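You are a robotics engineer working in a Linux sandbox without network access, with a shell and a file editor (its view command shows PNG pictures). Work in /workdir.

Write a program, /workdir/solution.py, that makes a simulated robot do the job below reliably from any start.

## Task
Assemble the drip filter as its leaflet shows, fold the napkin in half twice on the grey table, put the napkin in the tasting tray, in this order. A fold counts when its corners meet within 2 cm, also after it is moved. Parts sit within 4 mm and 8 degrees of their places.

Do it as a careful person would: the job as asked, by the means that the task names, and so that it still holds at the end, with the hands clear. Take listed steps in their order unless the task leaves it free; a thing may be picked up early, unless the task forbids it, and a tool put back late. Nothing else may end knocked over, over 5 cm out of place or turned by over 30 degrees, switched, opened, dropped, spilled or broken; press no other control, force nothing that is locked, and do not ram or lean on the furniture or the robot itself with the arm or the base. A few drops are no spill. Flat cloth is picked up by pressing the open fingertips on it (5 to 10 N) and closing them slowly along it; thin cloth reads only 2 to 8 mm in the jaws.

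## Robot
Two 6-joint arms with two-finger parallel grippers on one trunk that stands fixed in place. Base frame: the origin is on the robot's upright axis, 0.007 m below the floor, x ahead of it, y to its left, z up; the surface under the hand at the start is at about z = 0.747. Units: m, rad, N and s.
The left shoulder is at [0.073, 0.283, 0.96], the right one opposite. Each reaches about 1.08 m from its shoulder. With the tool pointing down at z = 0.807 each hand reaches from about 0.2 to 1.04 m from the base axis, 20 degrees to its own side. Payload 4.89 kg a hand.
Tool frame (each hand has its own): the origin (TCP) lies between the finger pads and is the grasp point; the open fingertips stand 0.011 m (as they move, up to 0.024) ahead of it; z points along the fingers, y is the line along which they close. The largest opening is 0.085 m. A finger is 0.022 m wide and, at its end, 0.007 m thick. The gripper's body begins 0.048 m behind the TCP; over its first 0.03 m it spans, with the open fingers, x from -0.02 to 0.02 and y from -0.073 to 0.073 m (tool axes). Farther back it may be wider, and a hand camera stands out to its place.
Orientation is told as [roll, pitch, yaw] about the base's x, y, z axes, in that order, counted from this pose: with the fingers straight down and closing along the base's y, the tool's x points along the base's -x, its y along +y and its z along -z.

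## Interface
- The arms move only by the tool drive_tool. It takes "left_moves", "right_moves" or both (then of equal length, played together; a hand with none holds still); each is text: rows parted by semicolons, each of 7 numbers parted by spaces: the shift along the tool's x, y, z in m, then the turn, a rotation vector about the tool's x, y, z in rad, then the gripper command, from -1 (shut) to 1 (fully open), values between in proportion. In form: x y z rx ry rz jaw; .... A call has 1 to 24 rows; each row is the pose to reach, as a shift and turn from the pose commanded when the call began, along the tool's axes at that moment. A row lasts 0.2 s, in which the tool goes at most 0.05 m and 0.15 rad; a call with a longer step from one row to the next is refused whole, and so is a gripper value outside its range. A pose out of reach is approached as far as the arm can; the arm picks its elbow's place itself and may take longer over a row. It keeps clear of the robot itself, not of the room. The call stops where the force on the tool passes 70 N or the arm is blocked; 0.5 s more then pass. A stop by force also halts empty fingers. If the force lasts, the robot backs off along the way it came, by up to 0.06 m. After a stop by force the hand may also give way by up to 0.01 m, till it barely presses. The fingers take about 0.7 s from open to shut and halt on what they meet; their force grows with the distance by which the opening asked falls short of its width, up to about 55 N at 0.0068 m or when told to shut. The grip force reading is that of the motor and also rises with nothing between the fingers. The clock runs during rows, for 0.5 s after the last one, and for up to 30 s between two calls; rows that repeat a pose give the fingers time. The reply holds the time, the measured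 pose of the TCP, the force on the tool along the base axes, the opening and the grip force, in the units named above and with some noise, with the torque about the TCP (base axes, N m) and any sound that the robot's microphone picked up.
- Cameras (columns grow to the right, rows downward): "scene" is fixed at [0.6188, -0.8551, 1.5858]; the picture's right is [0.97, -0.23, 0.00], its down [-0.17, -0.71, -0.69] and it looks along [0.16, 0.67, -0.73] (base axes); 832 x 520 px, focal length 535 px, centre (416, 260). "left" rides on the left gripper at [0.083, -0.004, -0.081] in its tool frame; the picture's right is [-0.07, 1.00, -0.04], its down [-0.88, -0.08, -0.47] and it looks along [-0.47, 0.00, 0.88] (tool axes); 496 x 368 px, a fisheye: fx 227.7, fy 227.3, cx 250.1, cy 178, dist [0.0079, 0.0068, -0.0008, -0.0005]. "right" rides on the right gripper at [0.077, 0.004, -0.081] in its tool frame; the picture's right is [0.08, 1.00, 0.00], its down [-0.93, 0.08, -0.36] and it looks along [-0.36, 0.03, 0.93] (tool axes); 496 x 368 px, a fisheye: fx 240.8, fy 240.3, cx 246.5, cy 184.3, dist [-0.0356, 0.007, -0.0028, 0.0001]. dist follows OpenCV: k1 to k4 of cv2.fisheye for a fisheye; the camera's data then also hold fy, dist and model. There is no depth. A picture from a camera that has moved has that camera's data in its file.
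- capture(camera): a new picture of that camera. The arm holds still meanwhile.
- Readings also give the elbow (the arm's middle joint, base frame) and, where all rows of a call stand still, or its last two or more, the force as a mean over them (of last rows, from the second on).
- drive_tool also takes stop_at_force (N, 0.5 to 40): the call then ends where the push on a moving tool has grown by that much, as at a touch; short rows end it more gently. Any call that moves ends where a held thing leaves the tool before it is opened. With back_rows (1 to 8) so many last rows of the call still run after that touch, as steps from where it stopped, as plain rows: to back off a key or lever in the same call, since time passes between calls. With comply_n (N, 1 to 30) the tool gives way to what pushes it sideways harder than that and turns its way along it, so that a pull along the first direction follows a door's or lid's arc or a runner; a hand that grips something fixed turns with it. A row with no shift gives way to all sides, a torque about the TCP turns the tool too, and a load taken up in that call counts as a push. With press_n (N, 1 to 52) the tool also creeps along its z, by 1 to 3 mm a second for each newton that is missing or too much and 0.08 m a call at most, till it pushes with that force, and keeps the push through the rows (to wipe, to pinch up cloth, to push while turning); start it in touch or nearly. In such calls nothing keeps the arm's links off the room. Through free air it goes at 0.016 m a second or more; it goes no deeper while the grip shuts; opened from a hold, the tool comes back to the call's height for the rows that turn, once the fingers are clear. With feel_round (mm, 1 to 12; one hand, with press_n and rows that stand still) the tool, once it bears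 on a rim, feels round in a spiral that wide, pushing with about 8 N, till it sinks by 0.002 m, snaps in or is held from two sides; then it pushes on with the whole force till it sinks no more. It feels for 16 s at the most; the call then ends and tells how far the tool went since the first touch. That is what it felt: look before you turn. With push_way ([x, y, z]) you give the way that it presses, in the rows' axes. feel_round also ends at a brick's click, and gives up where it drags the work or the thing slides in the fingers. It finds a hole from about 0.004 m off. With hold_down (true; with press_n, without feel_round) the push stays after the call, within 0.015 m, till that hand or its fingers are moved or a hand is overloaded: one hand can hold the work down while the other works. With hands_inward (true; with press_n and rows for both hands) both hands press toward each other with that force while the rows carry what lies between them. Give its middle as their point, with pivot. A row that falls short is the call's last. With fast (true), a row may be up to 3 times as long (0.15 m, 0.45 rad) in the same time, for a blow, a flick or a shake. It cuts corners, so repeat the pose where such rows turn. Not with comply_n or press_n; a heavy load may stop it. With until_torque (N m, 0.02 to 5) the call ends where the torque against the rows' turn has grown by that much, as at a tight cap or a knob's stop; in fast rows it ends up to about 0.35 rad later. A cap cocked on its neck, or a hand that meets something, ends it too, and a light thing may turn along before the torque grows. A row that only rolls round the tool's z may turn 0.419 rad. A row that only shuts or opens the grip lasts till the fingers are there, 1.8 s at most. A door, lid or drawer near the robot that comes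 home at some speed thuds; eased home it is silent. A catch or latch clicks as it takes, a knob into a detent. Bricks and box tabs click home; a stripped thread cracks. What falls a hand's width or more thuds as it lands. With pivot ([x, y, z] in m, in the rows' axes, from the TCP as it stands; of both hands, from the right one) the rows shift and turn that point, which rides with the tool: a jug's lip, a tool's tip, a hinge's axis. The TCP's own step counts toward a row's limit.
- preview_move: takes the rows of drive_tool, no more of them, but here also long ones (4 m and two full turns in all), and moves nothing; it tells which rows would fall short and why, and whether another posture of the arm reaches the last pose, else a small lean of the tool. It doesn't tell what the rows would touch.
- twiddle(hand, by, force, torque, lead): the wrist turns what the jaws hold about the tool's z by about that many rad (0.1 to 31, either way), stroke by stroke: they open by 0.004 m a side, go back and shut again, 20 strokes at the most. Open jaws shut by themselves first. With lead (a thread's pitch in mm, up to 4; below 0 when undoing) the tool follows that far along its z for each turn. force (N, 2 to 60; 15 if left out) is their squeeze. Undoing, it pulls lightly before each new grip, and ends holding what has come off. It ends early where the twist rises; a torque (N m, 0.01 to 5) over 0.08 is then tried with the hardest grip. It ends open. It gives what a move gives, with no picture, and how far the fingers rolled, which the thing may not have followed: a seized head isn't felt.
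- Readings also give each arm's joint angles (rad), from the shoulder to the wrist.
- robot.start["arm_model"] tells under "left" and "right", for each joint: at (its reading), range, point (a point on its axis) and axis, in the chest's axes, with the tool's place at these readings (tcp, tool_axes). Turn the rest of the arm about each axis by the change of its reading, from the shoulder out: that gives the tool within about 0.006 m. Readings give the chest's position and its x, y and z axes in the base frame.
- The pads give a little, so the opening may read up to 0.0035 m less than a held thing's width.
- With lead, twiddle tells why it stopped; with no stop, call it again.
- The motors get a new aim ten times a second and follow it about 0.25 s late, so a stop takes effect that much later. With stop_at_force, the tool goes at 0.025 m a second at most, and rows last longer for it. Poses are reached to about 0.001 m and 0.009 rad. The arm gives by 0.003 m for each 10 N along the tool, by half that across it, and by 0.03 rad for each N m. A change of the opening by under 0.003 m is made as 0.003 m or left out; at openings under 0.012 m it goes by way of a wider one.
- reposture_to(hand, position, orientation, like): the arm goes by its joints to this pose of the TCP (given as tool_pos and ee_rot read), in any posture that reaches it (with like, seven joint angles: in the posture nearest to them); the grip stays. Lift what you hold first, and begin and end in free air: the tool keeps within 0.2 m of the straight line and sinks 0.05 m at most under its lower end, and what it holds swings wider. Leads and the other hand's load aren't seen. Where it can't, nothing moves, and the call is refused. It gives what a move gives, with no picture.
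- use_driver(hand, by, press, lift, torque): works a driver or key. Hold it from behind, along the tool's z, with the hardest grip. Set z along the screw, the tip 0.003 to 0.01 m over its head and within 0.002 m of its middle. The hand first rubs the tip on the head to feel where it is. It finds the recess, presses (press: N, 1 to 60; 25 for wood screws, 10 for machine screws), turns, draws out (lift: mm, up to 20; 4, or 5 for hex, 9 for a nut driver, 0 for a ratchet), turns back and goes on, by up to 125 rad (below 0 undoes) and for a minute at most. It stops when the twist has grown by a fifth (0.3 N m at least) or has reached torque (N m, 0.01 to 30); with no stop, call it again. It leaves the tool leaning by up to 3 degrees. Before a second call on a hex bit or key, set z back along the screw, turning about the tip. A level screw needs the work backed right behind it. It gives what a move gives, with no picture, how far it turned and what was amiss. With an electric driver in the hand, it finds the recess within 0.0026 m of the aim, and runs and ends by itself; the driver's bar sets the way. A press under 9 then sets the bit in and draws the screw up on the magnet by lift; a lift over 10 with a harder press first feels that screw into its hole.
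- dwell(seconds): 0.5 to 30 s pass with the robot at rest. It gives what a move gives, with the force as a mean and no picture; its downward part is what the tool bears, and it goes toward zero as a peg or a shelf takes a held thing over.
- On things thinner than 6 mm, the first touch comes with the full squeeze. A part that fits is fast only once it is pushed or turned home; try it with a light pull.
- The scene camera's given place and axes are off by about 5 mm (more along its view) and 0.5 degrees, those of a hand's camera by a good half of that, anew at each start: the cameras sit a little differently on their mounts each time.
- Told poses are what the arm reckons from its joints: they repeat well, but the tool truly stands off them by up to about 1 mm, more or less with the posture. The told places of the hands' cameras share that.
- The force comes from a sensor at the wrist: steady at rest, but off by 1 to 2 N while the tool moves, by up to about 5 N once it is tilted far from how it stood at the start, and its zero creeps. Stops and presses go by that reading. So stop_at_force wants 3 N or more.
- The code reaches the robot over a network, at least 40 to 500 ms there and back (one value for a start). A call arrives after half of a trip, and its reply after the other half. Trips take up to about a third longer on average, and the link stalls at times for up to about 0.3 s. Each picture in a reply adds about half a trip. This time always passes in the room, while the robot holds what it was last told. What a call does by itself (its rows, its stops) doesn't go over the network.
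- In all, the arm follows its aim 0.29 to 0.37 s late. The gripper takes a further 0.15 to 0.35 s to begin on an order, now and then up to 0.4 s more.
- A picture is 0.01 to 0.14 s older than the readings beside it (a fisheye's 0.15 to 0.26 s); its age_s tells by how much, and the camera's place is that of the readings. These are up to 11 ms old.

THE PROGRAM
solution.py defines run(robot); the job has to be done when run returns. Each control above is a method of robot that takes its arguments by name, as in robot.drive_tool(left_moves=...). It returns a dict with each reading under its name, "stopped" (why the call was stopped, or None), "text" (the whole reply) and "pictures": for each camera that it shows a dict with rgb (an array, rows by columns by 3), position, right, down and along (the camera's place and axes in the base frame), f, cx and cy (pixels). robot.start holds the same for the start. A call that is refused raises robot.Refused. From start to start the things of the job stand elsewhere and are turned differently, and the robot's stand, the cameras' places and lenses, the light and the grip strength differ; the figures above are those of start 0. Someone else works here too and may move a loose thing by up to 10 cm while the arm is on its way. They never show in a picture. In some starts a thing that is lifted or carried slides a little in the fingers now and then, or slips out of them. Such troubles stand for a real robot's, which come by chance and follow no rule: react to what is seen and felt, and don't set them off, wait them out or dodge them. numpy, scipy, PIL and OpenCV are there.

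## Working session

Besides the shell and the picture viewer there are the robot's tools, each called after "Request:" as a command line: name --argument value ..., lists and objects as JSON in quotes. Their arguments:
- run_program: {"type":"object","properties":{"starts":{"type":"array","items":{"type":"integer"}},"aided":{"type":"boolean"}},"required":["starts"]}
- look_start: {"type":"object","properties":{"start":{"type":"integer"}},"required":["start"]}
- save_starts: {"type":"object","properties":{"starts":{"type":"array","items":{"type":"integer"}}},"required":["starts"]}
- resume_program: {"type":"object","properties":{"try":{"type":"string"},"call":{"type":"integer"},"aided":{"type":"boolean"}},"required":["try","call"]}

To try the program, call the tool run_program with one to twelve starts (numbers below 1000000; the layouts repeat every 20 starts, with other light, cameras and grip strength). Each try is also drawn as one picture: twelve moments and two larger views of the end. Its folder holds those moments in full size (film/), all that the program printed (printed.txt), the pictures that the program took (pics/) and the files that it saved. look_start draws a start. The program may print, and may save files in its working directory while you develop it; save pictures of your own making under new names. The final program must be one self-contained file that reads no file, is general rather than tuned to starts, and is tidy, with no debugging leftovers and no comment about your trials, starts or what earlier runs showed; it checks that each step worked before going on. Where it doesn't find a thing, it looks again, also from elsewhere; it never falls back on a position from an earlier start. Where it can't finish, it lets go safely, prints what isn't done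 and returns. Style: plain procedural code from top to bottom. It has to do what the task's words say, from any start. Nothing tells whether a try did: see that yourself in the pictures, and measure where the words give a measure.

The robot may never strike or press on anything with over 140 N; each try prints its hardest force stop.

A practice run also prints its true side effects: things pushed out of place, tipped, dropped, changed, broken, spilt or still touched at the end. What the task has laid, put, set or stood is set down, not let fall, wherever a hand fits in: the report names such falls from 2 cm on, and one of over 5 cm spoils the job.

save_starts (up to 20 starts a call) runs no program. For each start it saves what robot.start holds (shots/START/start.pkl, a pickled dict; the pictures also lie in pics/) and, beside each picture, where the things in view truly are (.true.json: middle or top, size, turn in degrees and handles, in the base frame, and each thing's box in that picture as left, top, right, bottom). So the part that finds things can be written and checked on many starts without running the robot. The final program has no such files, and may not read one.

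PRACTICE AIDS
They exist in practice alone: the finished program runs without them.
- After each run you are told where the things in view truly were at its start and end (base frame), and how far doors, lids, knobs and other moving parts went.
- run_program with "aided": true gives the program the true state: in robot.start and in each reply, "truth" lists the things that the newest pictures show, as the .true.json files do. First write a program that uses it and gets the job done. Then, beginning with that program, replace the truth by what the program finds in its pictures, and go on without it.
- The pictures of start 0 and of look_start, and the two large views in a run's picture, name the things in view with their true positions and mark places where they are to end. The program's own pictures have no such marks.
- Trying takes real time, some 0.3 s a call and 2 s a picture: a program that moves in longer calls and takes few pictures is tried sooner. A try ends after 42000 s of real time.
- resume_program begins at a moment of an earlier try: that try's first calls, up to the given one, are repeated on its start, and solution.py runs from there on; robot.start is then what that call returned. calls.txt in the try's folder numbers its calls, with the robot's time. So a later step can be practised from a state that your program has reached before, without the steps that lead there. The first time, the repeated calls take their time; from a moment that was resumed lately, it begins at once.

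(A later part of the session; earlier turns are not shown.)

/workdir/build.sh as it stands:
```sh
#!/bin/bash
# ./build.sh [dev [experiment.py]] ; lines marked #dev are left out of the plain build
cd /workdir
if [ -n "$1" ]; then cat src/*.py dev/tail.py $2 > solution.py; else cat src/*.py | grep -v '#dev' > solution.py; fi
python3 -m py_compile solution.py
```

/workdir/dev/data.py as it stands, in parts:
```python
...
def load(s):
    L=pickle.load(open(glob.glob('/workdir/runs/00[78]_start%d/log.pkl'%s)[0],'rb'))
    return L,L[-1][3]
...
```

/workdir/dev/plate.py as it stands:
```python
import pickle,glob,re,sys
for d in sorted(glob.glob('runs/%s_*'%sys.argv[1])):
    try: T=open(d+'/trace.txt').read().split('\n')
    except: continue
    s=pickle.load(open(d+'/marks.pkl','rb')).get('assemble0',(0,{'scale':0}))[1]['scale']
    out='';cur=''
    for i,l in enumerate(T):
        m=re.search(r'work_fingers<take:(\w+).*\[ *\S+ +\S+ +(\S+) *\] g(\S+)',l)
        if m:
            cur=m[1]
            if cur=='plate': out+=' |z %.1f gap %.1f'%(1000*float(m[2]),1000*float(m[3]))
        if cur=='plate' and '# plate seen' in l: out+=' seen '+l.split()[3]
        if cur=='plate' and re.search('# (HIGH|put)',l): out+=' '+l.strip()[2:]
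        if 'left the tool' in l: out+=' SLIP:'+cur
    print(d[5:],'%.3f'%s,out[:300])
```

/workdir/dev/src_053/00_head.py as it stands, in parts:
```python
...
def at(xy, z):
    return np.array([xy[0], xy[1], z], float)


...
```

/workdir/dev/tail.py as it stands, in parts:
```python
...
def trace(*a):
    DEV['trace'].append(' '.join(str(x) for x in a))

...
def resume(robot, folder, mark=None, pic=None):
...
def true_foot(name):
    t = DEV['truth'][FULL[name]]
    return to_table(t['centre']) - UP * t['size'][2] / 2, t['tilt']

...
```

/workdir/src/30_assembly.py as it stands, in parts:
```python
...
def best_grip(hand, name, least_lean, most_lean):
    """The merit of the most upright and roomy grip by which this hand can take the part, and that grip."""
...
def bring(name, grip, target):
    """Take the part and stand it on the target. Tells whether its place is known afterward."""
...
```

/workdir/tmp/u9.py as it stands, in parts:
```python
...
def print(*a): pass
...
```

Request:
run_program --starts '[124,125,126,127,128,129,130,131,132,133,134,135]' --aided true

```text
start 124: the program ran to its end; ended at 395 s after 198 calls; force stops 0; side effects: none; picture: runs/054_start124/film.png
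truly, at the start (base frame, m): coaster middle [0.909, -0.213, 0.749], turned -79.0 degrees; tasting glass middle [1.021, -0.125, 0.781], turned 57.0 degrees; filter plate middle [0.751, -0.133, 0.751], turned -101.0 degrees; filter cup middle [0.903, 0.064, 0.767], turned 7.0 degrees; filter press middle [0.771, 0.125, 0.762], turned 26.0 degrees; filter lid middle [0.734, -0.001, 0.757], turned -128.0 degrees; napkin middle [0.801, -0.357, 0.76], its own corners [[0.788, -0.31, 0.743], [0.811, -0.283, 0.772], [0.919, -0.416, 0.743], [0.699, -0.447, 0.745]], 32% lying open; grey table top [0.918, -0.332, 0.743], turned -99.0 degrees; tasting tray top [0.656, -0.633, 0.748], turned -92.0 degrees; tasting tray middle [0.656, -0.633, 0.758], turned -92.0 degrees; tower lid middle [0.721, 0.299, 0.757], turned -144.0 degrees; water vessel middle [0.754, 0.376, 0.781], turned -96.0 degrees
truly, at the end (base frame, m): coaster middle [0.86, 0.083, 0.749], turned -80.0 degrees; tasting glass middle [0.861, 0.082, 0.787], turned 74.0 degrees; filter plate middle [0.86, 0.083, 0.828], turned -86.0 degrees; filter cup middle [0.861, 0.083, 0.852], turned 5.0 degrees; filter lid middle [0.86, 0.082, 0.885], turned -120.0 degrees; napkin middle [0.801, -0.357, 0.76], its own corners [[0.788, -0.31, 0.743], [0.811, -0.283, 0.772], [0.919, -0.416, 0.743], [0.699, -0.447, 0.745]], 32% lying open; grey table top [0.918, -0.332, 0.743], turned -99.0 degrees; tasting tray top [0.656, -0.633, 0.748], turned -92.0 degrees; tasting tray middle [0.656, -0.633, 0.758], turned -92.0 degrees; water vessel middle [0.754, 0.376, 0.781], turned -96.0 degrees; knurled dome nut middle [0.755, 0.493, 0.754], turned -105.0 degrees; tower lid middle [0.721, 0.299, 0.757], turned -144.0 degrees

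start 125: the program ran to its end; ended at 334 s after 158 calls; force stops 0; side effects: none; picture: runs/054_start125/film.png
truly, at the start (base frame, m): coaster middle [0.602, 0.319, 0.756], turned 114.0 degrees; tasting glass middle [0.69, 0.415, 0.79], turned 128.0 degrees; filter plate middle [0.683, 0.179, 0.758], turned 26.0 degrees; filter cup middle [0.768, 0.418, 0.775], turned -101.0 degrees; filter press middle [0.568, 0.4, 0.77], turned -44.0 degrees; filter lid middle [0.803, 0.261, 0.764], turned -121.0 degrees; napkin middle [0.875, 0.005, 0.767], its own corners [[0.826, 0.039, 0.75], [0.861, 0.069, 0.797], [0.982, 0.086, 0.75], [0.85, -0.127, 0.75]], 31% lying open; grey table top [0.93, 0.061, 0.749], turned -80.0 degrees; tasting tray top [0.871, -0.288, 0.754], turned -82.0 degrees; tower lid middle [0.576, 0.548, 0.763], turned -49.0 degrees; drip spreader middle [0.683, 0.621, 0.758], turned -130.0 degrees; water vessel middle [0.613, 0.656, 0.786], turned -80.0 degrees; coffee cylinder middle [0.808, 0.561, 0.776], turned -88.0 degrees; ceramic filter middle [0.687, 0.697, 0.787], turned -41.0 degrees; knurled dome nut middle [0.495, 0.703, 0.76], turned -25.0 degrees; drip flask middle [0.793, 0.702, 0.782], turned -40.0 degrees
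truly, at the end (base frame, m): coaster middle [0.8, 0.44, 0.756], turned 136.0 degrees; tasting glass middle [0.8, 0.44, 0.796], turned 130.0 degrees; filter plate middle [0.801, 0.44, 0.839], turned 50.0 degrees; filter cup middle [0.802, 0.44, 0.865], turned -94.0 degrees; filter lid middle [0.802, 0.44, 0.899], turned -106.0 degrees; napkin middle [0.875, 0.005, 0.767], its own corners [[0.826, 0.039, 0.75], [0.861, 0.069, 0.797], [0.982, 0.086, 0.75], [0.85, -0.127, 0.75]], 31% lying open; grey table top [0.93, 0.061, 0.749], turned -80.0 degrees; tasting tray top [0.871, -0.288, 0.754], turned -82.0 degrees; tower lid middle [0.576, 0.548, 0.763], turned -49.0 degrees; water vessel middle [0.613, 0.656, 0.786], turned -80.0 degrees; knurled dome nut middle [0.495, 0.703, 0.76], turned -25.0 degrees; tower pillar middle [0.538, 0.748, 0.779], turned -68.0 degrees; drip spreader middle [0.683, 0.621, 0.758], turned -130.0 degrees; lot block middle [0.509, -0.796, 0.769], turned -170.0 degrees; ceramic filter middle [0.687, 0.697, 0.787], turned -41.0 degrees; knurled dome nut middle [0.484, 0.791, 0.76], turned -72.0 degrees

start 126: the program ran to its end; ended at 356 s after 205 calls; force stops 0; side effects: none; picture: runs/054_start126/film.png
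truly, at the start (base frame, m): coaster middle [0.782, 0.327, 0.751], turned -177.0 degrees; tasting glass middle [0.908, 0.209, 0.784], turned 79.0 degrees; filter plate middle [0.766, 0.131, 0.753], turned 86.0 degrees; filter cup middle [0.629, 0.361, 0.77], turned -162.0 degrees; filter press middle [0.883, 0.437, 0.764], turned -171.0 degrees; filter lid middle [0.694, 0.242, 0.758], turned -132.0 degrees; napkin middle [0.807, -0.05, 0.758], its own corners [[0.76, -0.012, 0.745], [0.808, 0.048, 0.759], [0.969, -0.019, 0.745], [0.735, -0.173, 0.745]], 39% lying open; grey table top [0.924, 0.029, 0.744], turned -80.0 degrees; tasting tray top [0.833, -0.341, 0.749], turned -91.0 degrees; drip spreader middle [0.686, 0.577, 0.753], turned -133.0 degrees; coffee cylinder middle [0.822, 0.571, 0.771], turned -113.0 degrees; water vessel middle [0.631, 0.637, 0.781], turned -90.0 degrees; tower lid middle [0.555, 0.589, 0.758], turned -23.0 degrees; ceramic filter middle [0.713, 0.67, 0.78], turned -69.0 degrees; drip flask middle [0.798, 0.679, 0.777], turned -23.0 degrees
truly, at the end (base frame, m): coaster middle [0.759, 0.405, 0.751], turned 153.0 degrees; tasting glass middle [0.759, 0.404, 0.79], turned 89.0 degrees; filter plate middle [0.759, 0.404, 0.833], turned 106.0 degrees; filter cup middle [0.759, 0.404, 0.858], turned -159.0 degrees; filter lid middle [0.759, 0.404, 0.891], turned -117.0 degrees; napkin middle [0.807, -0.05, 0.758], its own corners [[0.76, -0.012, 0.745], [0.808, 0.048, 0.759], [0.969, -0.019, 0.745], [0.735, -0.173, 0.745]], 39% lying open; grey table top [0.924, 0.029, 0.744], turned -80.0 degrees; tasting tray top [0.833, -0.341, 0.749], turned -91.0 degrees; tower lid middle [0.555, 0.589, 0.758], turned -23.0 degrees; water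 vessel middle [0.631, 0.637, 0.781], turned -90.0 degrees; knurled dome nut middle [0.494, 0.683, 0.755], turned -33.0 degrees; tower pillar middle [0.555, 0.733, 0.773], turned -80.0 degrees; drip spreader middle [0.686, 0.577, 0.753], turned -133.0 degrees; tower pillar middle [0.612, 0.73, 0.773], turned -53.0 degrees; ceramic filter middle [0.713, 0.67, 0.78], turned -69.0 degrees

start 127: the program ran to its end; ended at 300 s after 157 calls; force stops 0; side effects: none; picture: runs/054_start127/film.png
truly, at the start (base frame, m): coaster middle [0.887, 0.069, 0.749], turned -96.0 degrees; tasting glass middle [0.992, 0.064, 0.782], turned -115.0 degrees; filter plate middle [0.845, -0.058, 0.751], turned -69.0 degrees; filter cup middle [0.641, -0.002, 0.768], turned -54.0 degrees; filter press middle [0.789, 0.075, 0.763], turned -126.0 degrees; filter lid middle [0.67, 0.193, 0.757], turned -100.0 degrees; napkin middle [0.755, -0.27, 0.757], its own corners [[0.724, -0.227, 0.744], [0.793, -0.176, 0.744], [0.845, -0.302, 0.749], [0.653, -0.339, 0.744]], 35% lying open; grey table top [0.885, -0.265, 0.743], turned -100.0 degrees; tasting tray top [0.646, -0.56, 0.748], turned -99.0 degrees; tower lid middle [0.76, 0.337, 0.757], turned -131.0 degrees; tasting tray middle [0.646, -0.56, 0.756], turned -99.0 degrees; drip spreader middle [0.843, 0.328, 0.752], turned -81.0 degrees; water vessel middle [0.735, 0.454, 0.778], turned -80.0 degrees; ceramic filter middle [0.882, 0.42, 0.779], turned -138.0 degrees; coffee cylinder middle [0.981, 0.29, 0.772], turned -42.0 degrees
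truly, at the end (base frame, m): coaster middle [0.886, 0.147, 0.749], turned -138.0 degrees; tasting glass middle [0.886, 0.146, 0.788], turned -111.0 degrees; filter plate middle [0.887, 0.146, 0.829], turned -56.0 degrees; filter cup middle [0.887, 0.146, 0.853], turned -37.0 degrees; filter lid middle [0.887, 0.146, 0.886], turned -97.0 degrees; napkin middle [0.755, -0.27, 0.757], its own corners [[0.724, -0.227, 0.744], [0.793, -0.176, 0.744], [0.845, -0.302, 0.749], [0.653, -0.339, 0.744]], 35% lying open; grey table top [0.885, -0.265, 0.743], turned -100.0 degrees; tasting tray top [0.646, -0.56, 0.748], turned -99.0 degrees; tasting tray middle [0.646, -0.56, 0.756], turned -99.0 degrees; water vessel middle [0.735, 0.454, 0.778], turned -80.0 degrees; knurled dome nut middle [0.755, 0.594, 0.754], turned -67.0 degrees; knurled dome nut middle [0.774, 0.546, 0.754], turned -90.0 degrees

start 128: the program ran to its end; ended at 290 s after 159 calls; force stops 0; side effects: none; picture: runs/054_start128/film.png
truly, at the start (base frame, m): coaster middle [0.87, -0.084, 0.737], turned -170.0 degrees; tasting glass middle [0.897, 0.194, 0.771], turned 92.0 degrees; filter plate middle [0.758, 0.037, 0.739], turned 176.0 degrees; filter cup middle [0.624, -0.071, 0.757], turned -123.0 degrees; filter press middle [0.622, 0.123, 0.751], turned 31.0 degrees; filter lid middle [0.748, 0.16, 0.745], turned 164.0 degrees; napkin middle [0.846, -0.248, 0.745], its own corners [[0.805, -0.215, 0.731], [0.923, -0.154, 0.732], [0.969, -0.21, 0.744], [0.789, -0.362, 0.731]], 36% lying open; grey table top [0.915, -0.223, 0.731], turned -93.0 degrees; tasting tray top [0.747, -0.554, 0.736], turned -90.0 degrees; tasting tray middle [0.747, -0.554,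 0.744], turned -90.0 degrees; tower lid middle [0.641, 0.379, 0.745], turned -107.0 degrees; drip spreader middle [0.804, 0.374, 0.739], turned -100.0 degrees
truly, at the end (base frame, m): coaster middle [0.873, 0.184, 0.737], turned -106.0 degrees; tasting glass middle [0.873, 0.184, 0.778], turned 91.0 degrees; filter plate middle [0.874, 0.184, 0.821], turned -171.0 degrees; filter cup middle [0.874, 0.184, 0.846], turned -98.0 degrees; filter lid middle [0.874, 0.185, 0.881], turned 169.0 degrees; napkin middle [0.846, -0.248, 0.745], its own corners [[0.805, -0.215, 0.731], [0.923, -0.154, 0.732], [0.969, -0.21, 0.744], [0.789, -0.362, 0.731]], 36% lying open; grey table top [0.915, -0.223, 0.731], turned -93.0 degrees; tasting tray top [0.747, -0.554, 0.736], turned -90.0 degrees; knurled dome nut middle [0.647, 0.496, 0.742], turned -119.0 degrees; water vessel middle [0.701, 0.45, 0.767], turned -76.0 degrees; tower lid middle [0.641, 0.379, 0.745], turned -107.0 degrees; tower pillar middle [0.704, 0.515, 0.762], turned -136.0 degrees; knurled dome nut middle [0.682, 0.63, 0.742], turned -83.0 degrees; tower pillar middle [0.75, 0.552, 0.762], turned -55.0 degrees; tasting tray middle [0.747, -0.554, 0.744], turned -90.0 degrees

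start 129: the program ran to its end; ended at 413 s after 219 calls; force stops 0; side effects: none; picture: runs/054_start129/film.png
truly, at the start (base frame, m): coaster middle [0.875, -0.255, 0.751], turned -77.0 degrees; tasting glass middle [0.711, -0.055, 0.786], turned -39.0 degrees; filter plate middle [0.736, 0.079, 0.753], turned 61.0 degrees; filter cup middle [1.019, -0.054, 0.771], turned 35.0 degrees; filter press middle [0.87, 0.056, 0.765], turned -28.0 degrees; filter lid middle [0.906, -0.072, 0.759], turned 73.0 degrees; napkin middle [0.789, -0.362, 0.762], its own corners [[0.765, -0.308, 0.745], [0.816, -0.262, 0.76], [0.824, -0.298, 0.767], [0.719, -0.485, 0.745]], 28% lying open; grey table top [0.893, -0.369, 0.744], turned -103.0 degrees; tasting tray top [0.673, -0.663, 0.749], turned -103.0 degrees; tasting tray middle [0.673, -0.663, 0.758], turned -103.0 degrees
truly, at the end (base frame, m): coaster middle [0.856, 0.059, 0.751], turned -46.0 degrees; tasting glass middle [0.856, 0.059, 0.792], turned -27.0 degrees; filter plate middle [0.855, 0.059, 0.836], turned 64.0 degrees; filter cup middle [0.856, 0.058, 0.862], turned 49.0 degrees; filter lid middle [0.856, 0.059, 0.897], turned 83.0 degrees; napkin middle [0.789, -0.362, 0.762], its own corners [[0.765, -0.308, 0.745], [0.816, -0.262, 0.76], [0.824, -0.298, 0.767], [0.719, -0.485, 0.745]], 28% lying open; grey table top [0.893, -0.369, 0.744], turned -103.0 degrees; tasting tray top [0.673, -0.663, 0.749], turned -103.0 degrees; tasting tray middle [0.673, -0.663, 0.758], turned -103.0 degrees; knurled dome nut middle [0.786, 0.518, 0.755], turned -112.0 degrees; knurled dome nut middle [0.779, 0.402, 0.755], turned -162.0 degrees

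start 130: the program ran to its end; ended at 416 s after 212 calls; force stops 0; side effects: none; picture: runs/054_start130/film.png
truly, at the start (base frame, m): coaster middle [0.771, 0.063, 0.755], turned -40.0 degrees; tasting glass middle [0.64, 0.079, 0.789], turned -64.0 degrees; filter plate middle [0.96, -0.074, 0.757], turned -54.0 degrees; filter cup middle [0.844, 0.242, 0.774], turned 42.0 degrees; filter press middle [0.634, 0.21, 0.769], turned -128.0 degrees; filter lid middle [0.863, 0.057, 0.762], turned 76.0 degrees; napkin middle [0.824, -0.182, 0.765], its own corners [[0.791, -0.15, 0.748], [0.853, -0.09, 0.748], [0.942, -0.176, 0.748], [0.756, -0.311, 0.748]], 32% lying open; grey table top [0.914, -0.171, 0.748], turned -92.0 degrees; tasting tray top [0.752, -0.5, 0.753], turned -92.0 degrees; tasting tray middle [0.752, -0.5, 0.761], turned -92.0 degrees; tower lid middle [0.71, 0.371, 0.762], turned -121.0 degrees; coffee cylinder middle [0.865, 0.368, 0.775], turned -53.0 degrees; drip spreader middle [0.795, 0.416, 0.757], turned -55.0 degrees; water vessel middle [0.71, 0.529, 0.783], turned -112.0 degrees; ceramic filter middle [0.828, 0.489, 0.783], turned -117.0 degrees
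truly, at the end (base frame, m): coaster middle [0.869, 0.232, 0.755], turned -50.0 degrees; tasting glass middle [0.87, 0.231, 0.795], turned -47.0 degrees; filter plate middle [0.87, 0.231, 0.838], turned 88.0 degrees; filter cup middle [0.87, 0.231, 0.864], turned 37.0 degrees; filter lid middle [0.87, 0.232, 0.899], turned 86.0 degrees; napkin middle [0.824, -0.182, 0.765], its own corners [[0.791, -0.15, 0.748], [0.853, -0.09, 0.748], [0.942, -0.176, 0.748], [0.756, -0.311, 0.748]], 32% lying open; grey table top [0.914, -0.171, 0.748], turned -92.0 degrees; tasting tray top [0.752, -0.5, 0.753], turned -92.0 degrees; water vessel middle [0.71, 0.529, 0.783], turned -112.0 degrees; tower lid middle [0.71, 0.371, 0.762], turned -121.0 degrees; knurled dome nut middle [0.71, 0.623, 0.759], turned -106.0 degrees; tasting tray middle [0.752, -0.5, 0.761], turned -92.0 degrees; tower pillar middle [0.768, 0.597, 0.779], turned -37.0 degrees; tower pillar middle [0.745, 0.659, 0.779], turned -74.0 degrees

start 131: the program ran to its end; ended at 292 s after 163 calls; force stops 0; side effects: none; picture: runs/054_start131/film.png
truly, at the start (base frame, m): coaster middle [0.768, 0.064, 0.745], turned -161.0 degrees; tasting glass middle [0.99, 0.015, 0.779], turned 50.0 degrees; filter plate middle [0.74, 0.241, 0.748], turned -29.0 degrees; filter cup middle [0.689, 0.338, 0.765], turned 165.0 degrees; filter press middle [0.945, 0.262, 0.76], turned -156.0 degrees; filter lid middle [0.623, 0.19, 0.753], turned -141.0 degrees; napkin middle [0.804, -0.149, 0.755], its own corners [[0.773, -0.104, 0.739], [0.775, -0.063, 0.762], [0.919, -0.159, 0.739], [0.74, -0.248, 0.739]], 33% lying open; grey table top [0.955, -0.055, 0.739], turned -79.0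 degrees; tasting tray top [0.863, -0.426, 0.744], turned -67.0 degrees; coffee cylinder middle [0.775, 0.444, 0.768], turned -81.0 degrees; tower lid middle [0.564, 0.443, 0.753], turned -86.0 degrees; drip spreader middle [0.708, 0.497, 0.748], turned -37.0 degrees; water vessel middle [0.621, 0.543, 0.774], turned -102.0 degrees; tasting tray middle [0.863, -0.426, 0.754], turned -67.0 degrees; ceramic filter middle [0.724, 0.575, 0.777], turned -39.0 degrees
truly, at the end (base frame, m): coaster middle [0.82, 0.337, 0.745], turned -176.0 degrees; tasting glass middle [0.82, 0.336, 0.786], turned 68.0 degrees; filter plate middle [0.82, 0.335, 0.829], turned -20.0 degrees; filter cup middle [0.819, 0.335, 0.855], turned -159.0 degrees; filter lid middle [0.819, 0.335, 0.889], turned -125.0 degrees; napkin middle [0.804, -0.149, 0.755], its own corners [[0.773, -0.104, 0.739], [0.775, -0.063, 0.762], [0.919, -0.159, 0.739], [0.74, -0.248, 0.739]], 33% lying open; grey table top [0.955, -0.055, 0.739], turned -79.0 degrees; tasting tray top [0.863, -0.426, 0.744], turned -67.0 degrees; tower lid middle [0.564, 0.443, 0.753], turned -86.0 degrees; water vessel middle [0.621, 0.543, 0.774], turned -102.0 degrees; knurled dome nut middle [0.51, 0.603, 0.75], turned -107.0 degrees; tower pillar middle [0.634, 0.628, 0.769], turned -56.0 degrees; knurled dome nut middle [0.55, 0.684, 0.75], turned -109.0 degrees; tower pillar middle [0.581, 0.725, 0.769], turned -66.0 degrees; drip spreader middle [0.708, 0.497, 0.748], turned -37.0 degrees; ceramic filter middle [0.724, 0.575, 0.777], turned -39.0 degrees

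start 132: the program ran to its end; ended at 308 s after 156 calls; force stops 0; side effects: none; picture: runs/054_start132/film.png
truly, at the start (base frame, m): coaster middle [0.901, 0.272, 0.75], turned 86.0 degrees; tasting glass middle [0.798, 0.341, 0.781], turned -106.0 degrees; filter plate middle [0.713, 0.214, 0.752], turned 85.0 degrees; filter cup middle [0.636, 0.328, 0.768], turned 109.0 degrees; filter press middle [0.618, 0.129, 0.763], turned -104.0 degrees; filter lid middle [0.835, 0.143, 0.757], turned 88.0 degrees; napkin middle [0.843, -0.033, 0.76], its own corners [[0.808, 0.007, 0.745], [0.862, 0.06, 0.76], [1.002, -0.012, 0.745], [0.811, -0.127, 0.745]], 36% lying open; grey table top [0.949, -0.017, 0.744], turned -84.0 degrees; tasting tray top [0.833, -0.365, 0.749], turned -84.0 degrees; tower lid middle [0.648, 0.471, 0.758], turned -123.0 degrees; tasting tray middle [0.833, -0.365, 0.758], turned -84.0 degrees; drip spreader middle [0.738, 0.557, 0.753], turned -100.0 degrees; water vessel middle [0.689, 0.628, 0.781], turned -51.0 degrees
truly, at the end (base frame, m): coaster middle [0.848, 0.379, 0.75], turned 70.0 degrees; tasting glass middle [0.848, 0.379, 0.786], turned -102.0 degrees; filter plate middle [0.849, 0.379, 0.825], turned 100.0 degrees; filter cup middle [0.849, 0.379, 0.848], turned 115.0 degrees; filter lid middle [0.849, 0.379, 0.879], turned 104.0 degrees; napkin middle [0.843, -0.033, 0.76], its own corners [[0.808, 0.007, 0.745], [0.862, 0.06, 0.76], [1.002, -0.012, 0.745], [0.811, -0.127, 0.745]], 36% lying open; grey table top [0.949, -0.017, 0.744], turned -84.0 degrees; tasting tray top [0.833, -0.365, 0.749], turned -84.0 degrees; tower lid middle [0.648, 0.471, 0.758], turned -123.0 degrees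; water vessel middle [0.689, 0.628, 0.781], turned -51.0 degrees; knurled dome nut middle [0.647, 0.699, 0.756], turned -37.0 degrees; knurled dome nut middle [0.563, 0.751, 0.756], turned -101.0 degrees; drip spreader middle [0.738, 0.557, 0.753], turned -100.0 degrees; tower pillar middle [0.711, 0.688, 0.773], turned -82.0 degrees

start 133: the program ran to its end; ended at 317 s after 172 calls; force stops 0; side effects: none; picture: runs/054_start133/film.png
truly, at the start (base frame, m): coaster middle [0.932, 0.272, 0.749], turned -153.0 degrees; tasting glass middle [0.803, 0.236, 0.781], turned -20.0 degrees; filter plate middle [0.7, 0.205, 0.751], turned -18.0 degrees; filter cup middle [0.872, 0.363, 0.767], turned -135.0 degrees; filter press middle [0.903, 0.066, 0.762], turned -107.0 degrees; filter lid middle [0.729, 0.08, 0.756], turned 164.0 degrees; napkin middle [0.837, -0.096, 0.759], its own corners [[0.766, -0.083, 0.743], [0.81, 0.003, 0.749], [0.926, -0.009, 0.743], [0.82, -0.242, 0.743]], 35% lying open; grey table top [0.971, -0.068, 0.742], turned -83.0 degrees; tasting tray top [0.845, -0.427, 0.747], turned -89.0 degrees; knurled dome nut middle [0.591, 0.601, 0.754], turned -29.0 degrees; knurled dome nut middle [0.571, 0.701, 0.754], turned -86.0 degrees; tower pillar middle [0.63, 0.658, 0.774], turned -89.0 degrees; tasting tray middle [0.845, -0.427, 0.756], turned -89.0 degrees; water vessel middle [0.677, 0.6, 0.778], turned -70.0 degrees; tower lid middle [0.659, 0.511, 0.756], turned -122.0 degrees; tower pillar middle [0.695, 0.689, 0.774], turned -32.0 degrees
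truly, at the end (base frame, m): coaster middle [0.865, 0.322, 0.749], turned -174.0 degrees; tasting glass middle [0.865, 0.322, 0.786], turned -12.0 degrees; filter plate middle [0.865, 0.321, 0.827], turned -6.0 degrees; filter cup middle [0.865, 0.321, 0.851], turned -93.0 degrees; filter lid middle [0.865, 0.322, 0.883], turned -175.0 degrees; napkin middle [0.837, -0.096, 0.759], its own corners [[0.766, -0.083, 0.743], [0.81, 0.003, 0.749], [0.926, -0.009, 0.743], [0.82, -0.242, 0.743]], 35% lying open; grey table top [0.971, -0.068, 0.742], turned -83.0 degrees; tasting tray top [0.845, -0.427, 0.747], turned -89.0 degrees; knurled dome nut middle [0.591, 0.601, 0.754], turned -29.0 degrees; tower lid middle [0.659, 0.511, 0.756], turned -122.0 degrees; tower pillar middle [0.63, 0.658, 0.774], turned -89.0 degrees; water vessel middle [0.677, 0.6, 0.778], turned -70.0 degrees; tower pillar middle [0.695, 0.689, 0.774], turned -32.0 degrees; drip spreader middle [0.757, 0.505, 0.751], turned -109.0 degrees; ceramic filter middle [0.776, 0.574, 0.782], turned -81.0 degrees

start 134: the program ran to its end; ended at 506 s after 268 calls; force stops 0; side effects: none; picture: runs/054_start134/film.png
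truly, at the start (base frame, m): coaster middle [0.881, -0.226, 0.748], turned 138.0 degrees; tasting glass middle [0.76, -0.01, 0.782], turned -103.0 degrees; filter plate middle [0.742, -0.128, 0.75], turned 108.0 degrees; filter cup middle [0.915, -0.026, 0.767], turned 76.0 degrees; filter press middle [0.602, -0.132, 0.762], turned 73.0 degrees; filter lid middle [0.678, 0.054, 0.756], turned 57.0 degrees; napkin middle [0.778, -0.384, 0.757], its own corners [[0.754, -0.337, 0.742], [0.824, -0.303, 0.742], [0.926, -0.432, 0.742], [0.661, -0.466, 0.743]], 36% lying open; grey table top [0.874, -0.406, 0.741], turned -105.0 degrees; tasting tray top [0.624, -0.686, 0.746], turned -106.0 degrees; tasting tray middle [0.624, -0.686, 0.756], turned -106.0 degrees
truly, at the end (base frame, m): coaster middle [0.803, 0.028, 0.748], turned 142.0 degrees; tasting glass middle [0.802, 0.028, 0.788], turned -95.0 degrees; filter plate middle [0.802, 0.027, 0.831], turned 118.0 degrees; filter cup middle [0.802, 0.027, 0.856], turned 83.0 degrees; filter lid middle [0.802, 0.026, 0.891], turned 59.0 degrees; napkin middle [0.778, -0.384, 0.757], its own corners [[0.754, -0.337, 0.742], [0.824, -0.303, 0.742], [0.926, -0.432, 0.742], [0.661, -0.466, 0.743]], 36% lying open; grey table top [0.874, -0.406, 0.741], turned -105.0 degrees; tasting tray top [0.624, -0.686, 0.746], turned -106.0 degrees; tasting tray middle [0.624, -0.686, 0.756], turned -106.0 degrees; knurled dome nut middle [0.787, 0.472, 0.753], turned -94.0 degrees

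start 135: the program ran to its end; ended at 598 s after 342 calls; force stops 0; side effects: none; picture: runs/054_start135/film.png
truly, at the start (base frame, m): coaster middle [0.943, -0.202, 0.746], turned -153.0 degrees; tasting glass middle [0.956, 0.063, 0.778], turned 146.0 degrees; filter plate middle [0.739, 0.052, 0.748], turned 89.0 degrees; filter cup middle [0.742, -0.25, 0.764], turned 37.0 degrees; filter press middle [0.906, -0.111, 0.759], turned -54.0 degrees; filter lid middle [0.82, -0.044, 0.754], turned -89.0 degrees; napkin middle [0.793, -0.384, 0.758], its own corners [[0.765, -0.339, 0.741], [0.889, -0.357, 0.742], [0.942, -0.401, 0.741], [0.692, -0.452, 0.741]], 29% lying open; grey table top [0.918, -0.354, 0.74], turned -96.0 degrees; tasting tray top [0.764, -0.675, 0.745], turned -96.0 degrees; tower lid middle [0.689, 0.188, 0.754], turned -54.0 degrees
truly, at the end (base frame, m): coaster middle [0.852, 0.055, 0.746], turned -142.0 degrees; tasting glass middle [0.851, 0.056, 0.783], turned 143.0 degrees; filter plate middle [0.851, 0.057, 0.823], turned 91.0 degrees; filter cup middle [0.852, 0.057, 0.847], turned 128.0 degrees; filter lid middle [0.851, 0.057, 0.878], turned -63.0 degrees; napkin middle [0.793, -0.384, 0.758], its own corners [[0.765, -0.339, 0.741], [0.889, -0.357, 0.742], [0.942, -0.401, 0.741], [0.692, -0.452, 0.741]], 29% lying open; grey table top [0.918, -0.354, 0.74], turned -96.0 degrees; tasting tray top [0.764, -0.675, 0.745], turned -96.0 degrees; knurled dome nut middle [0.697, 0.501, 0.751], turned -145.0 degrees; tower pillar middle [0.747, 0.483, 0.772], turned -73.0 degrees; knurled dome nut middle [0.71, 0.374, 0.751], turned -81.0 degrees; tower pillar middle [0.758, 0.552, 0.772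], turned -137.0 degrees
```

```bash
cd /workdir && cp dev/final_046.py solution.py; python3 dev/plate.py 054; grep -c "Broken" runs/054*/trace.txt | grep -v ':0'
```

```text
054_start124 0.990  |z 17.9 gap 79.5 HIGH 0.2 seen 0.7
054_start125 1.045  |z 33.4 gap 13.9 HIGH 0.6 seen 0.4
054_start126 1.026  |z 33.6 gap 14.3 HIGH 0.5 seen 0.4
054_start127 0.999  |z 18.8 gap 80.8 HIGH -0.2 seen 0.9
054_start128 1.049  |z 33.0 gap 14.4 HIGH 0.2 seen 0.2
054_start129 1.071  |z 32.7 gap 14.1 HIGH 0.3 seen 0.5
054_start130 1.053  |z 34.6 gap 14.3 put 4.6 seen 10.8 seen 1.3 |z 32.2 gap 14.3 HIGH 0.5 seen 0.2
054_start131 1.046  |z 32.4 gap 14.3 HIGH 0.5 seen 0.7
054_start132 0.939  |z 20.5 gap 76.0 HIGH -0.2 seen 0.2
054_start133 0.981  |z 18.1 gap 79.2 HIGH 0.1 seen 0.7
054_start134 1.036  SLIP:glass SLIP:coaster |z 33.3 gap 13.6 HIGH 0.3 seen 2.4
054_start135 0.961  SLIP:coaster |z 19.4 gap 77.0 HIGH 0.5 seen 1.5 SLIP:press
```

```bash
cd /workdir; grep -n -E 'plate' runs/054_start130/trace.txt | head -20 | cut -c1-140; awk '/plate seen/{p=1} p' runs/054_start130/trace.txt | grep -E 'pic|seat' | head -8 | cut -c1-130; cat dev/show.py
```

```text
101:  # plate seen 1.1 0.64
102:90 182s take:plate<bring:plate<put_aside R [ 0.3634 -0.3912  0.0682] g0.0251 F[-0.4, 0.0, 0.4]  
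103:91 183s take:plate<bring:plate<put_aside R [ 0.3589 -0.3674  0.0639] g0.0251 F[-0.3, 0.0, -0.4]  
104:92 186s feel_down<take:plate<bring R [ 0.3587 -0.3678  0.0332] g0.0251 F[-0.6, 0.1, 1.3]  stopped in row 12 (right hand): the force on t
105:93 187s take:plate<bring:plate<put_aside R [ 0.3587 -0.3679  0.0344] g0.0251 F[-0.5, 0.1, 0.2]  
106:94 189s work_fingers<take:plate<bring R [ 0.3587 -0.3679  0.0346] g0.0143 F[-0.6, 0.2, 0.1]  
107:95 191s take:plate<bring:plate<put_aside R [ 0.36   -0.3673  0.0363] g0.0133 F[-0.6, 0.5, 2.7]  
109:97 193s bring:plate<put_aside:plate<stack R [ 0.3591 -0.3674  0.0464] g0.0115 F[-0.4, 0.0, -1.1]  
110:98 197s glide<bring:plate<put_aside R [ 0.2753 -0.3475  0.0824] g0.0115 F[0.2, -0.3, -0.3]  
111:99 200s glide<bring:plate<put_aside R [ 0.2002 -0.3301  0.0566] g0.0115 F[0.4, -0.2, -1.2]  
112:100 201s seat<bring:plate<put_aside R [ 0.2006 -0.3285  0.0564] g0.0115 F[0.2, -0.2, -0.9]  
116:103 206s let_go:plate<bring:plate<put_aside R [ 0.2012 -0.3289  0.0419] g0.0112 F[0.1, 0.0, -0.8]  
117:104 208s work_fingers<let_go:plate<bring R [ 0.2012 -0.3289  0.0418] g0.0248 F[0.2, 0.0, -0.3]  
118:105 209s let_go:plate<bring:plate<put_aside R [ 0.2014 -0.3287  0.076 ] g0.0248 F[-0.4, -0.2, -0.6]  
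119:106 211s let_go:plate<bring:plate<put_aside R [ 0.2015 -0.3287  0.0759] g0.0601 F[-0.4, -0.2, -0.7]  
121:  # plate seen 10.8 0.68
125:  # plate seen 1.3 0.75
126:111 224s take:plate<bring:plate<stack L [ 0.1899 -0.2953  0.067 ] g0.0245 F[-0.4, 0.1, 0.0]  
127:112 225s take:plate<bring:plate<stack L [ 0.2051 -0.2635  0.0624] g0.0245 F[-0.9, -0.2, -0.2]  
128:113 228s feel_down<take:plate<bring L [ 0.206  -0.2641  0.0314] g0.0245 F[-0.2, 0.5, 1.3]  stopped in row 12 (left hand): the force on t
96 pic 19 right look<look<take
100 201s seat<bring:plate<put_aside R [ 0.2006 -0.3285  0.0564] g0.0115 F[0.2, -0.2, -0.9]  
101 203s feel_down<seat<bring R [ 0.2012 -0.3296  0.0413] g0.0112 F[0.2, 0.1, -0.2]  stopped in row 8 (right hand): the force on t
102 205s feel_down<seat<bring R [ 0.2012 -0.3287  0.0409] g0.0112 F[0.1, 0.0, -0.4]  stopped in row 3 (right hand): the force on t
107 pic 20 right look<look<bring
110 pic 21 left look<look<bring
117 pic 22 left look<look<take
120 pic 23 left look<look<bring
# python3 dev/show.py RUNDIRGLOB cols i j k ...  -> tmp/a.png
import sys,glob,pickle,cv2,numpy as np
sys.path.insert(0,'/workdir/dev'); from mont import grid
d=sorted(glob.glob('/workdir/runs/%s*'%sys.argv[1]))[-1]
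fs=sorted(glob.glob(d+'/pics/*.png')); fs=[f for f in fs if '/000_' not in f]
L=pickle.load(open(d+'/log.pkl','rb'))
ids=[int(i) for i in sys.argv[3:]] or range(len(L))
ims=[]
for i in ids:
    im=np.ascontiguousarray(L[i]['pic']['rgb'][:,:,::-1]); cv2.putText(im,'%d %s'%(i,L[i]['where'][-30:]),(5,15),0,.45,(0,255,255)); ims.append(im)
cv2.imwrite('/workdir/tmp/a.png',grid(ims,int(sys.argv[2])))
```

```bash
cd /workdir && python3 dev/show.py 054_start130 3 18 19 20; python3 - <<'E'
import pickle,numpy as np
L=pickle.load(open('/workdir/runs/054_start130/log.pkl','rb')); print(np.arccos(-L[19]['pic']['tool'][2,2]), L[19]['truth']['filter plate'])
E
for s in 90 110 210 119; do grep -E 'plate' runs/053_start$s/trace.txt | sed -n '6,9p' | cut -c1-110; done
```

```text
0.1620122370273804 {'name': 'filter plate', 'centre': [0.96, -0.077, 0.758], 'size': [0.084, 0.084, 0.018], 'yaw': -59.0, 'tilt': 2, 'foot_top_z': [0.747, 0.768], 'call': 96}
93 228s work_fingers<take:plate<bring R [ 0.361  -0.356   0.0341] g0.0144 F[-0.7, 0.3, 0.2]  
94 230s take:plate<bring:plate<put_aside R [ 0.3609 -0.3558  0.0354] g0.0123 F[0.0, 1.0, 1.6]  
96 233s bring:plate<put_aside:plate<stack R [ 0.3607 -0.3566  0.0458] g0.0120 F[-0.7, 0.4, -1.1]  
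97 236s glide<bring:plate<put_aside R [ 0.1774 -0.272   0.0554] g0.0120 F[0.1, -0.4, -0.1]  
93 187s work_fingers<take:plate<bring R [ 0.3601 -0.3564  0.0342] g0.0143 F[-1.0, 0.7, 0.7]  
94 189s take:plate<bring:plate<put_aside R [ 0.3603 -0.3561  0.0355] g0.0129 F[-0.7, 0.5, 2.3]  
96 190s bring:plate<put_aside:plate<stack R [ 0.36   -0.3565  0.0469] g0.0129 F[-0.5, 0.3, -0.7]  
97 193s glide<bring:plate<put_aside R [ 0.1786 -0.2719  0.0549] g0.0129 F[-0.3, -0.2, -0.4]  
93 195s work_fingers<take:plate<bring R [ 0.3611 -0.3552  0.0347] g0.0140 F[-0.5, -0.7, -0.3]  
94 197s take:plate<bring:plate<put_aside R [ 0.3615 -0.3544  0.0361] g0.0121 F[-0.9, 1.1, 3.0]  
96 198s bring:plate<put_aside:plate<stack R [ 0.3612 -0.3551  0.0465] g0.0121 F[-0.1, -0.8, -0.5]  
97 202s glide<bring:plate<put_aside R [ 0.1779 -0.2705  0.0565] g0.0121 F[0.3, -1.2, -0.4]  
41 104s work_fingers<take:plate<bring L [ 0.3627 -0.1158  0.0338] g0.0143 F[0.0, -0.3, 0.2]  
42 106s take:plate<bring:plate<put_aside L [ 0.3627 -0.1158  0.0338] g0.0141 F[0.1, -0.2, 0.4]  
44 107s bring:plate<put_aside:plate<stack L [ 0.3627 -0.1158  0.0458] g0.0141 F[0.0, -0.3, -0.4]  
45 111s glide<bring:plate<put_aside L [ 0.1195 -0.3109  0.0532] g0.0141 F[0.3, 0.3, -0.2]  
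```

View /workdir/tmp/a.png

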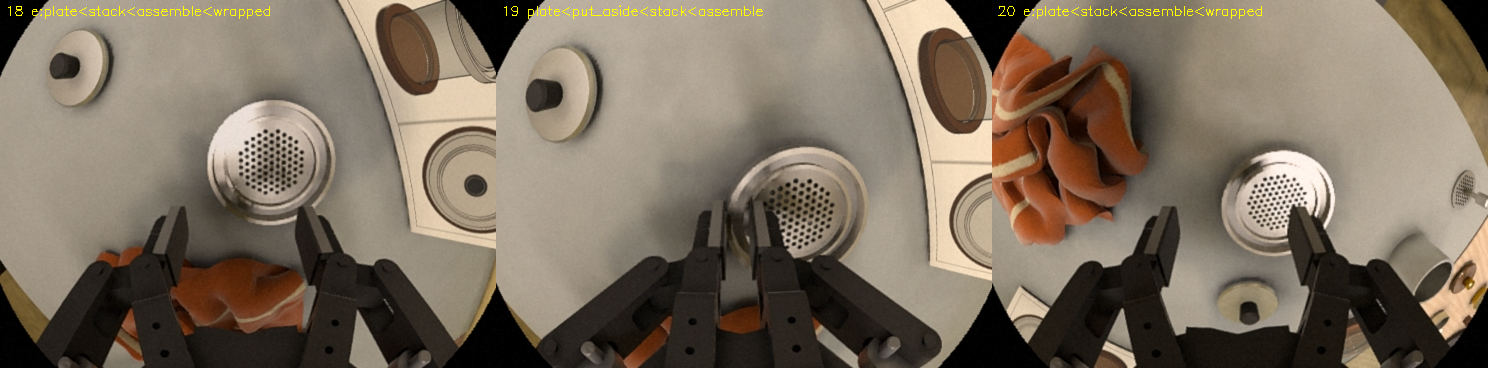

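```bash
cd /workdir && cat > dev/e22.py <<'E'

def experiment(robot):
    resume(robot, '048_start208', pic=18)
    for lean in (0.08, 0.24, 0.32, 0.48, 0.64, -0.16, -0.4):
        grip = best_grip("left", "plate", lean, lean)[1]
        print("LEAN", lean, bring("plate", grip, at((0.2, -0.27 + 0.1 * lean), 0)), true_foot("plate"))
E
./build.sh dev dev/e22.py
```

```text
(no output)
```

Request:
resume_program --try "048_start208" --call 89 --aided true

```text
start 208: the program ran to its end; ended at 351 s after 125 calls; force stops 0; side effects: none; picture: runs/055_start208/film.png
truly, at the start (base frame, m): coaster middle [0.87, -0.084, 0.737], turned -170.0 degrees; tasting glass middle [0.897, 0.194, 0.771], turned 92.0 degrees; filter plate middle [0.758, 0.037, 0.739], turned 176.0 degrees; filter cup middle [0.624, -0.071, 0.757], turned -123.0 degrees; filter press middle [0.622, 0.123, 0.751], turned 31.0 degrees; filter lid middle [0.748, 0.16, 0.745], turned 164.0 degrees; napkin middle [0.846, -0.248, 0.745], its own corners [[0.805, -0.215, 0.731], [0.923, -0.154, 0.732], [0.969, -0.21, 0.744], [0.789, -0.362, 0.731]], 36% lying open; grey table top [0.915, -0.223, 0.731], turned -93.0 degrees; tasting tray top [0.747, -0.554, 0.736], turned -90.0 degrees; tower lid middle [0.641, 0.379, 0.745], turned -107.0 degrees; drip spreader middle [0.804, 0.374, 0.739], turned -100.0 degrees; water vessel middle [0.701, 0.45, 0.767], turned -76.0 degrees; coffee cylinder middle [0.909, 0.356, 0.758], turned -134.0 degrees; ceramic filter middle [0.84, 0.45, 0.767], turned -150.0 degrees; tasting tray middle [0.747, -0.554, 0.744], turned -90.0 degrees; tower pillar middle [0.704, 0.515, 0.762], turned -136.0 degrees
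truly, at the end (base frame, m): coaster middle [0.874, 0.182, 0.737], turned -39.0 degrees; tasting glass middle [0.873, 0.182, 0.778], turned 91.0 degrees; filter plate middle [0.774, -0.05, 0.739], turned -171.0 degrees; filter cup middle [0.624, -0.071, 0.757], turned -123.0 degrees; filter press middle [0.622, 0.123, 0.751], turned 31.0 degrees; filter lid middle [0.748, 0.16, 0.745], turned 164.0 degrees; napkin middle [0.846, -0.248, 0.745], its own corners [[0.805, -0.215, 0.731], [0.923, -0.154, 0.732], [0.969, -0.21, 0.744], [0.789, -0.362, 0.731]], 36% lying open; grey table top [0.915, -0.223, 0.731], turned -93.0 degrees; tasting tray top [0.747, -0.554, 0.736], turned -90.0 degrees; drip filter leaflet middle [1.071, -0.116, 0.867], turned -94.0 degrees; tasting tray middle [0.747, -0.554, 0.744], turned -90.0 degrees; drip spreader middle [0.804, 0.374, 0.739], turned -100.0 degrees; coffee cylinder middle [0.909, 0.356, 0.758], turned -134.0 degrees
```

```bash
cd /workdir && cp dev/final_046.py solution.py; d=$(ls -d runs/* | tail -1); echo $d; grep -E '#|feel_down|work_fingers<take|s bring|left the|Error' $d/trace.txt | cut -c1-100
```

```text
runs/055_start208
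  # plate seen 0.6 0.79
95 187s feel_down<take:plate<bring L [ 0.1944 -0.1935  0.0322] g0.0245 F[-0.4, 0.5, 1.4]  stopped in
97 190s work_fingers<take:plate<bring L [ 0.1944 -0.1937  0.0331] g0.0143 F[-0.4, 0.3, 0.8]  
100 194s bring:plate<experiment L [ 0.1947 -0.1937  0.0451] g0.0000 F[-0.3, 0.4, 0.1]  stopped in ro
  # plate seen 1.9 0.76
  # LEAN 0.08 True (array([ 0.179 , -0.2255, -0.0013]), 0)
  # plate seen 0.1 0.79
110 208s feel_down<take:plate<bring L [ 0.1909 -0.1923  0.0333] g0.0248 F[-0.2, 0.9, 1.8]  stopped i
112 210s work_fingers<take:plate<bring L [ 0.1909 -0.1922  0.0344] g0.0136 F[-0.5, 0.8, 1.2]  
115 213s bring:plate<experiment L [ 0.1909 -0.1922  0.0465] g0.0115 F[-0.6, 1.2, 0.0]  
118 218s feel_down<seat<bring L [ 0.2152 -0.2134  0.035 ] g0.0115 F[-0.6, 0.8, 1.2]  stopped in row 
  # put 0.1
  # plate seen 1.7 0.79
  # LEAN 0.24 True (array([ 0.1999, -0.2456, -0.0013]), 0)
  # plate seen 0.3 0.80
128 233s feel_down<take:plate<bring L [ 0.2123 -0.2128  0.0337] g0.0245 F[-0.9, 1.8, 2.0]  stopped i
130 235s work_fingers<take:plate<bring L [ 0.2118 -0.213   0.0347] g0.0136 F[-1.2, 1.3, 0.8]  
133 238s bring:plate<experiment L [ 0.212  -0.2128  0.0467] g0.0115 F[-0.8, 1.3, 0.2]  
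136 243s feel_down<seat<bring L [ 0.2134 -0.2045  0.0349] g0.0115 F[-0.9, 1.1, 1.9]  stopped in row 
  # put 0.2
  # plate seen 1.1 0.80
  # LEAN 0.32 True (array([ 0.1995, -0.2376, -0.0013]), 0)
  # plate seen 0.2 0.79
146 257s feel_down<take:plate<bring L [ 0.2108 -0.204   0.034 ] g0.0245 F[-0.9, 2.1, 2.1]  stopped i
148 259s work_fingers<take:plate<bring L [ 0.2109 -0.2042  0.0347] g0.0140 F[-1.1, 2.0, 1.1]  
151 262s bring:plate<experiment L [ 0.2103 -0.2037  0.0469] g0.0112 F[-0.8, 1.9, 0.2]  
154 267s feel_down<seat<bring L [ 0.2114 -0.1867  0.0351] g0.0112 F[-1.3, 2.4, 1.3]  stopped in row 
  # put 0.3
  # plate seen 0.7 0.81
  # LEAN 0.48 True (array([ 0.1998, -0.2206, -0.0013]), 0)
  # plate seen 0.7 0.80
164 281s feel_down<take:plate<bring L [ 0.1855 -0.2531  0.0333] g0.0245 F[-0.9, 2.6, 1.9]  stopped i
166 284s work_fingers<take:plate<bring L [ 0.1848 -0.2526  0.0345] g0.0147 F[-1.0, 2.5, 1.0]  
169 286s bring:plate<experiment L [ 0.1854 -0.2527  0.0461] g0.0123 F[-0.9, 2.6, 0.1]  
172 292s feel_down<seat<bring L [ 0.1911 -0.2421  0.0345] g0.0123 F[-0.3, 2.6, 0.8]  stopped in row 
  # put 0.0
  # plate seen 1.5 0.79
  # LEAN 0.64 True (array([ 0.1991, -0.2066, -0.0013]), 0)
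  # plate seen 0.8 0.70
182 308s feel_down<take:plate<bring L [ 0.2161 -0.1767  0.0329] g0.0248 F[0.1, -0.2, 1.9]  stopped i
184 310s work_fingers<take:plate<bring L [ 0.2159 -0.1769  0.0336] g0.0140 F[0.2, -0.3, -0.5]  
187 313s bring:plate<experiment L [ 0.2156 -0.1768  0.0458] g0.0115 F[0.7, -0.5, -1.0]  
190 318s feel_down<seat<bring L [ 0.219  -0.2555  0.0397] g0.0115 F[0.1, -0.4, -0.4]  stopped in row
191 319s feel_down<seat<bring L [ 0.219  -0.2555  0.0394] g0.0115 F[0.3, -0.5, -0.5]  stopped in row
  # put 4.8
  # plate seen 5.6 0.65
  # LEAN -0.16 True (array([ 0.2048, -0.2884, -0.0013]), 0)
  # plate seen 0.3 0.58
201 334s feel_down<take:plate<bring L [ 0.1732 -0.3018  0.0338] g0.0245 F[1.3, -0.2, 0.1]  stopped i
203 336s work_fingers<take:plate<bring L [ 0.1725 -0.301   0.0341] g0.0143 F[1.5, -0.8, -1.5]  
206 339s bring:plate<experiment L [ 0.1727 -0.3014  0.047 ] g0.0115 F[1.8, -0.5, -2.4]  
209 344s feel_down<seat<bring L [ 0.1673 -0.3206  0.0346] g0.0112 F[1.4, -0.6, -0.8]  stopped in row
  # put 0.5
  # plate seen 2.3 0.53
  # LEAN -0.4 True (array([ 0.2008, -0.3116, -0.0013]), 0)
```

```bash
cd /workdir; cat > tmp/leans.py <<'E'
import pickle,glob,re,numpy as np,collections,sys
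res=collections.defaultdict(list)
for d in sorted(glob.glob('/workdir/runs/04[0-58]_*')+glob.glob('/workdir/runs/05[346-9]_*')):
    try: L=pickle.load(open(d+'/log.pkl','rb')); T=open(d+'/trace.txt').read().split('\n')
    except Exception: continue
    for i,l in enumerate(T):
        m=re.match(r'(\d+) \S+ work_fingers<take:(\w+)',l)
        if not m: continue
        p=[x for x in L if x['call']<int(m[1])][-1]
        lean=round(np.arccos(min(1,-p['pic']['tool'][2,2]))/0.08)*0.08
        j=next(j for j in range(i,len(T)) if 'let_go' in T[j])
        seg='\n'.join(T[i:j]); slip=[re.search(r's (\w+)',x)[1] for x in T[i:j] if 'left the tool' in x]
        h=re.findall(r'# (?:put|HIGH) (\S+)',seg)
        res[m[2],round(lean,2)].append(('SLIP:'+slip[0]+':'+d.split('start')[1]) if slip else (min(map(float,h)) if h else 'none'))
for k in sorted(res):
    v=res[k]; print(k,len(v),[x for x in v if isinstance(x,str) or x>2])
E
python3 tmp/leans.py
```

```text
('coaster', 0.0) 126 ['SLIP:glide:62', 'SLIP:glide:70', 'SLIP:glide:62', 'SLIP:bring:72', 'SLIP:glide:81', 'none', 'none', 3.1, 'SLIP:glide:134', 'SLIP:glide:135']
('coaster', 0.08) 5 ['SLIP:glide:88']
('cup', 0.0) 130 [3.2, 12.2, 5.0, 6.3, 6.7, 3.2, 20.6, 14.6, 12.2, 11.8]
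('cup', 0.08) 3 []
('cup', 0.16) 4 []
('cup', 0.24) 5 []
('cup', 0.56) 9 []
('glass', 0.0) 119 [13.2, 18.7, 2.3, 'SLIP:glide:110', 2.1, 'SLIP:glide:134', 3.4]
('glass', 0.08) 7 []
('glass', 0.16) 7 []
('glass', 0.24) 5 [5.6]
('glass', 0.32) 6 ['SLIP:glide:118']
('glass', 0.4) 10 []
('glass', 0.48) 6 [13.2]
('glass', 0.56) 3 []
('lid', 0.0) 99 ['SLIP:glide:72', 'none', 'none', 'none', 'SLIP:glide:111', 'none']
('lid', 0.08) 4 []
('plate', 0.0) 109 ['SLIP:glide:88', 'SLIP:glide:105', 'SLIP:glide:110', 'SLIP:glide:110', 'SLIP:bring:111', 'SLIP:glide:210', 'SLIP:bring:88']
('plate', 0.08) 6 []
('plate', 0.16) 11 ['SLIP:glide:90', 'none', 'none', 'none', 4.6]
('plate', 0.24) 3 []
('press', 0.0) 110 [2.5, 'SLIP:glide:103', 2.4, 3.8, 'SLIP:glide:135', 5.9]
('press', 0.08) 5 []
('press', 0.16) 1 []
('press', 0.56) 4 []
```

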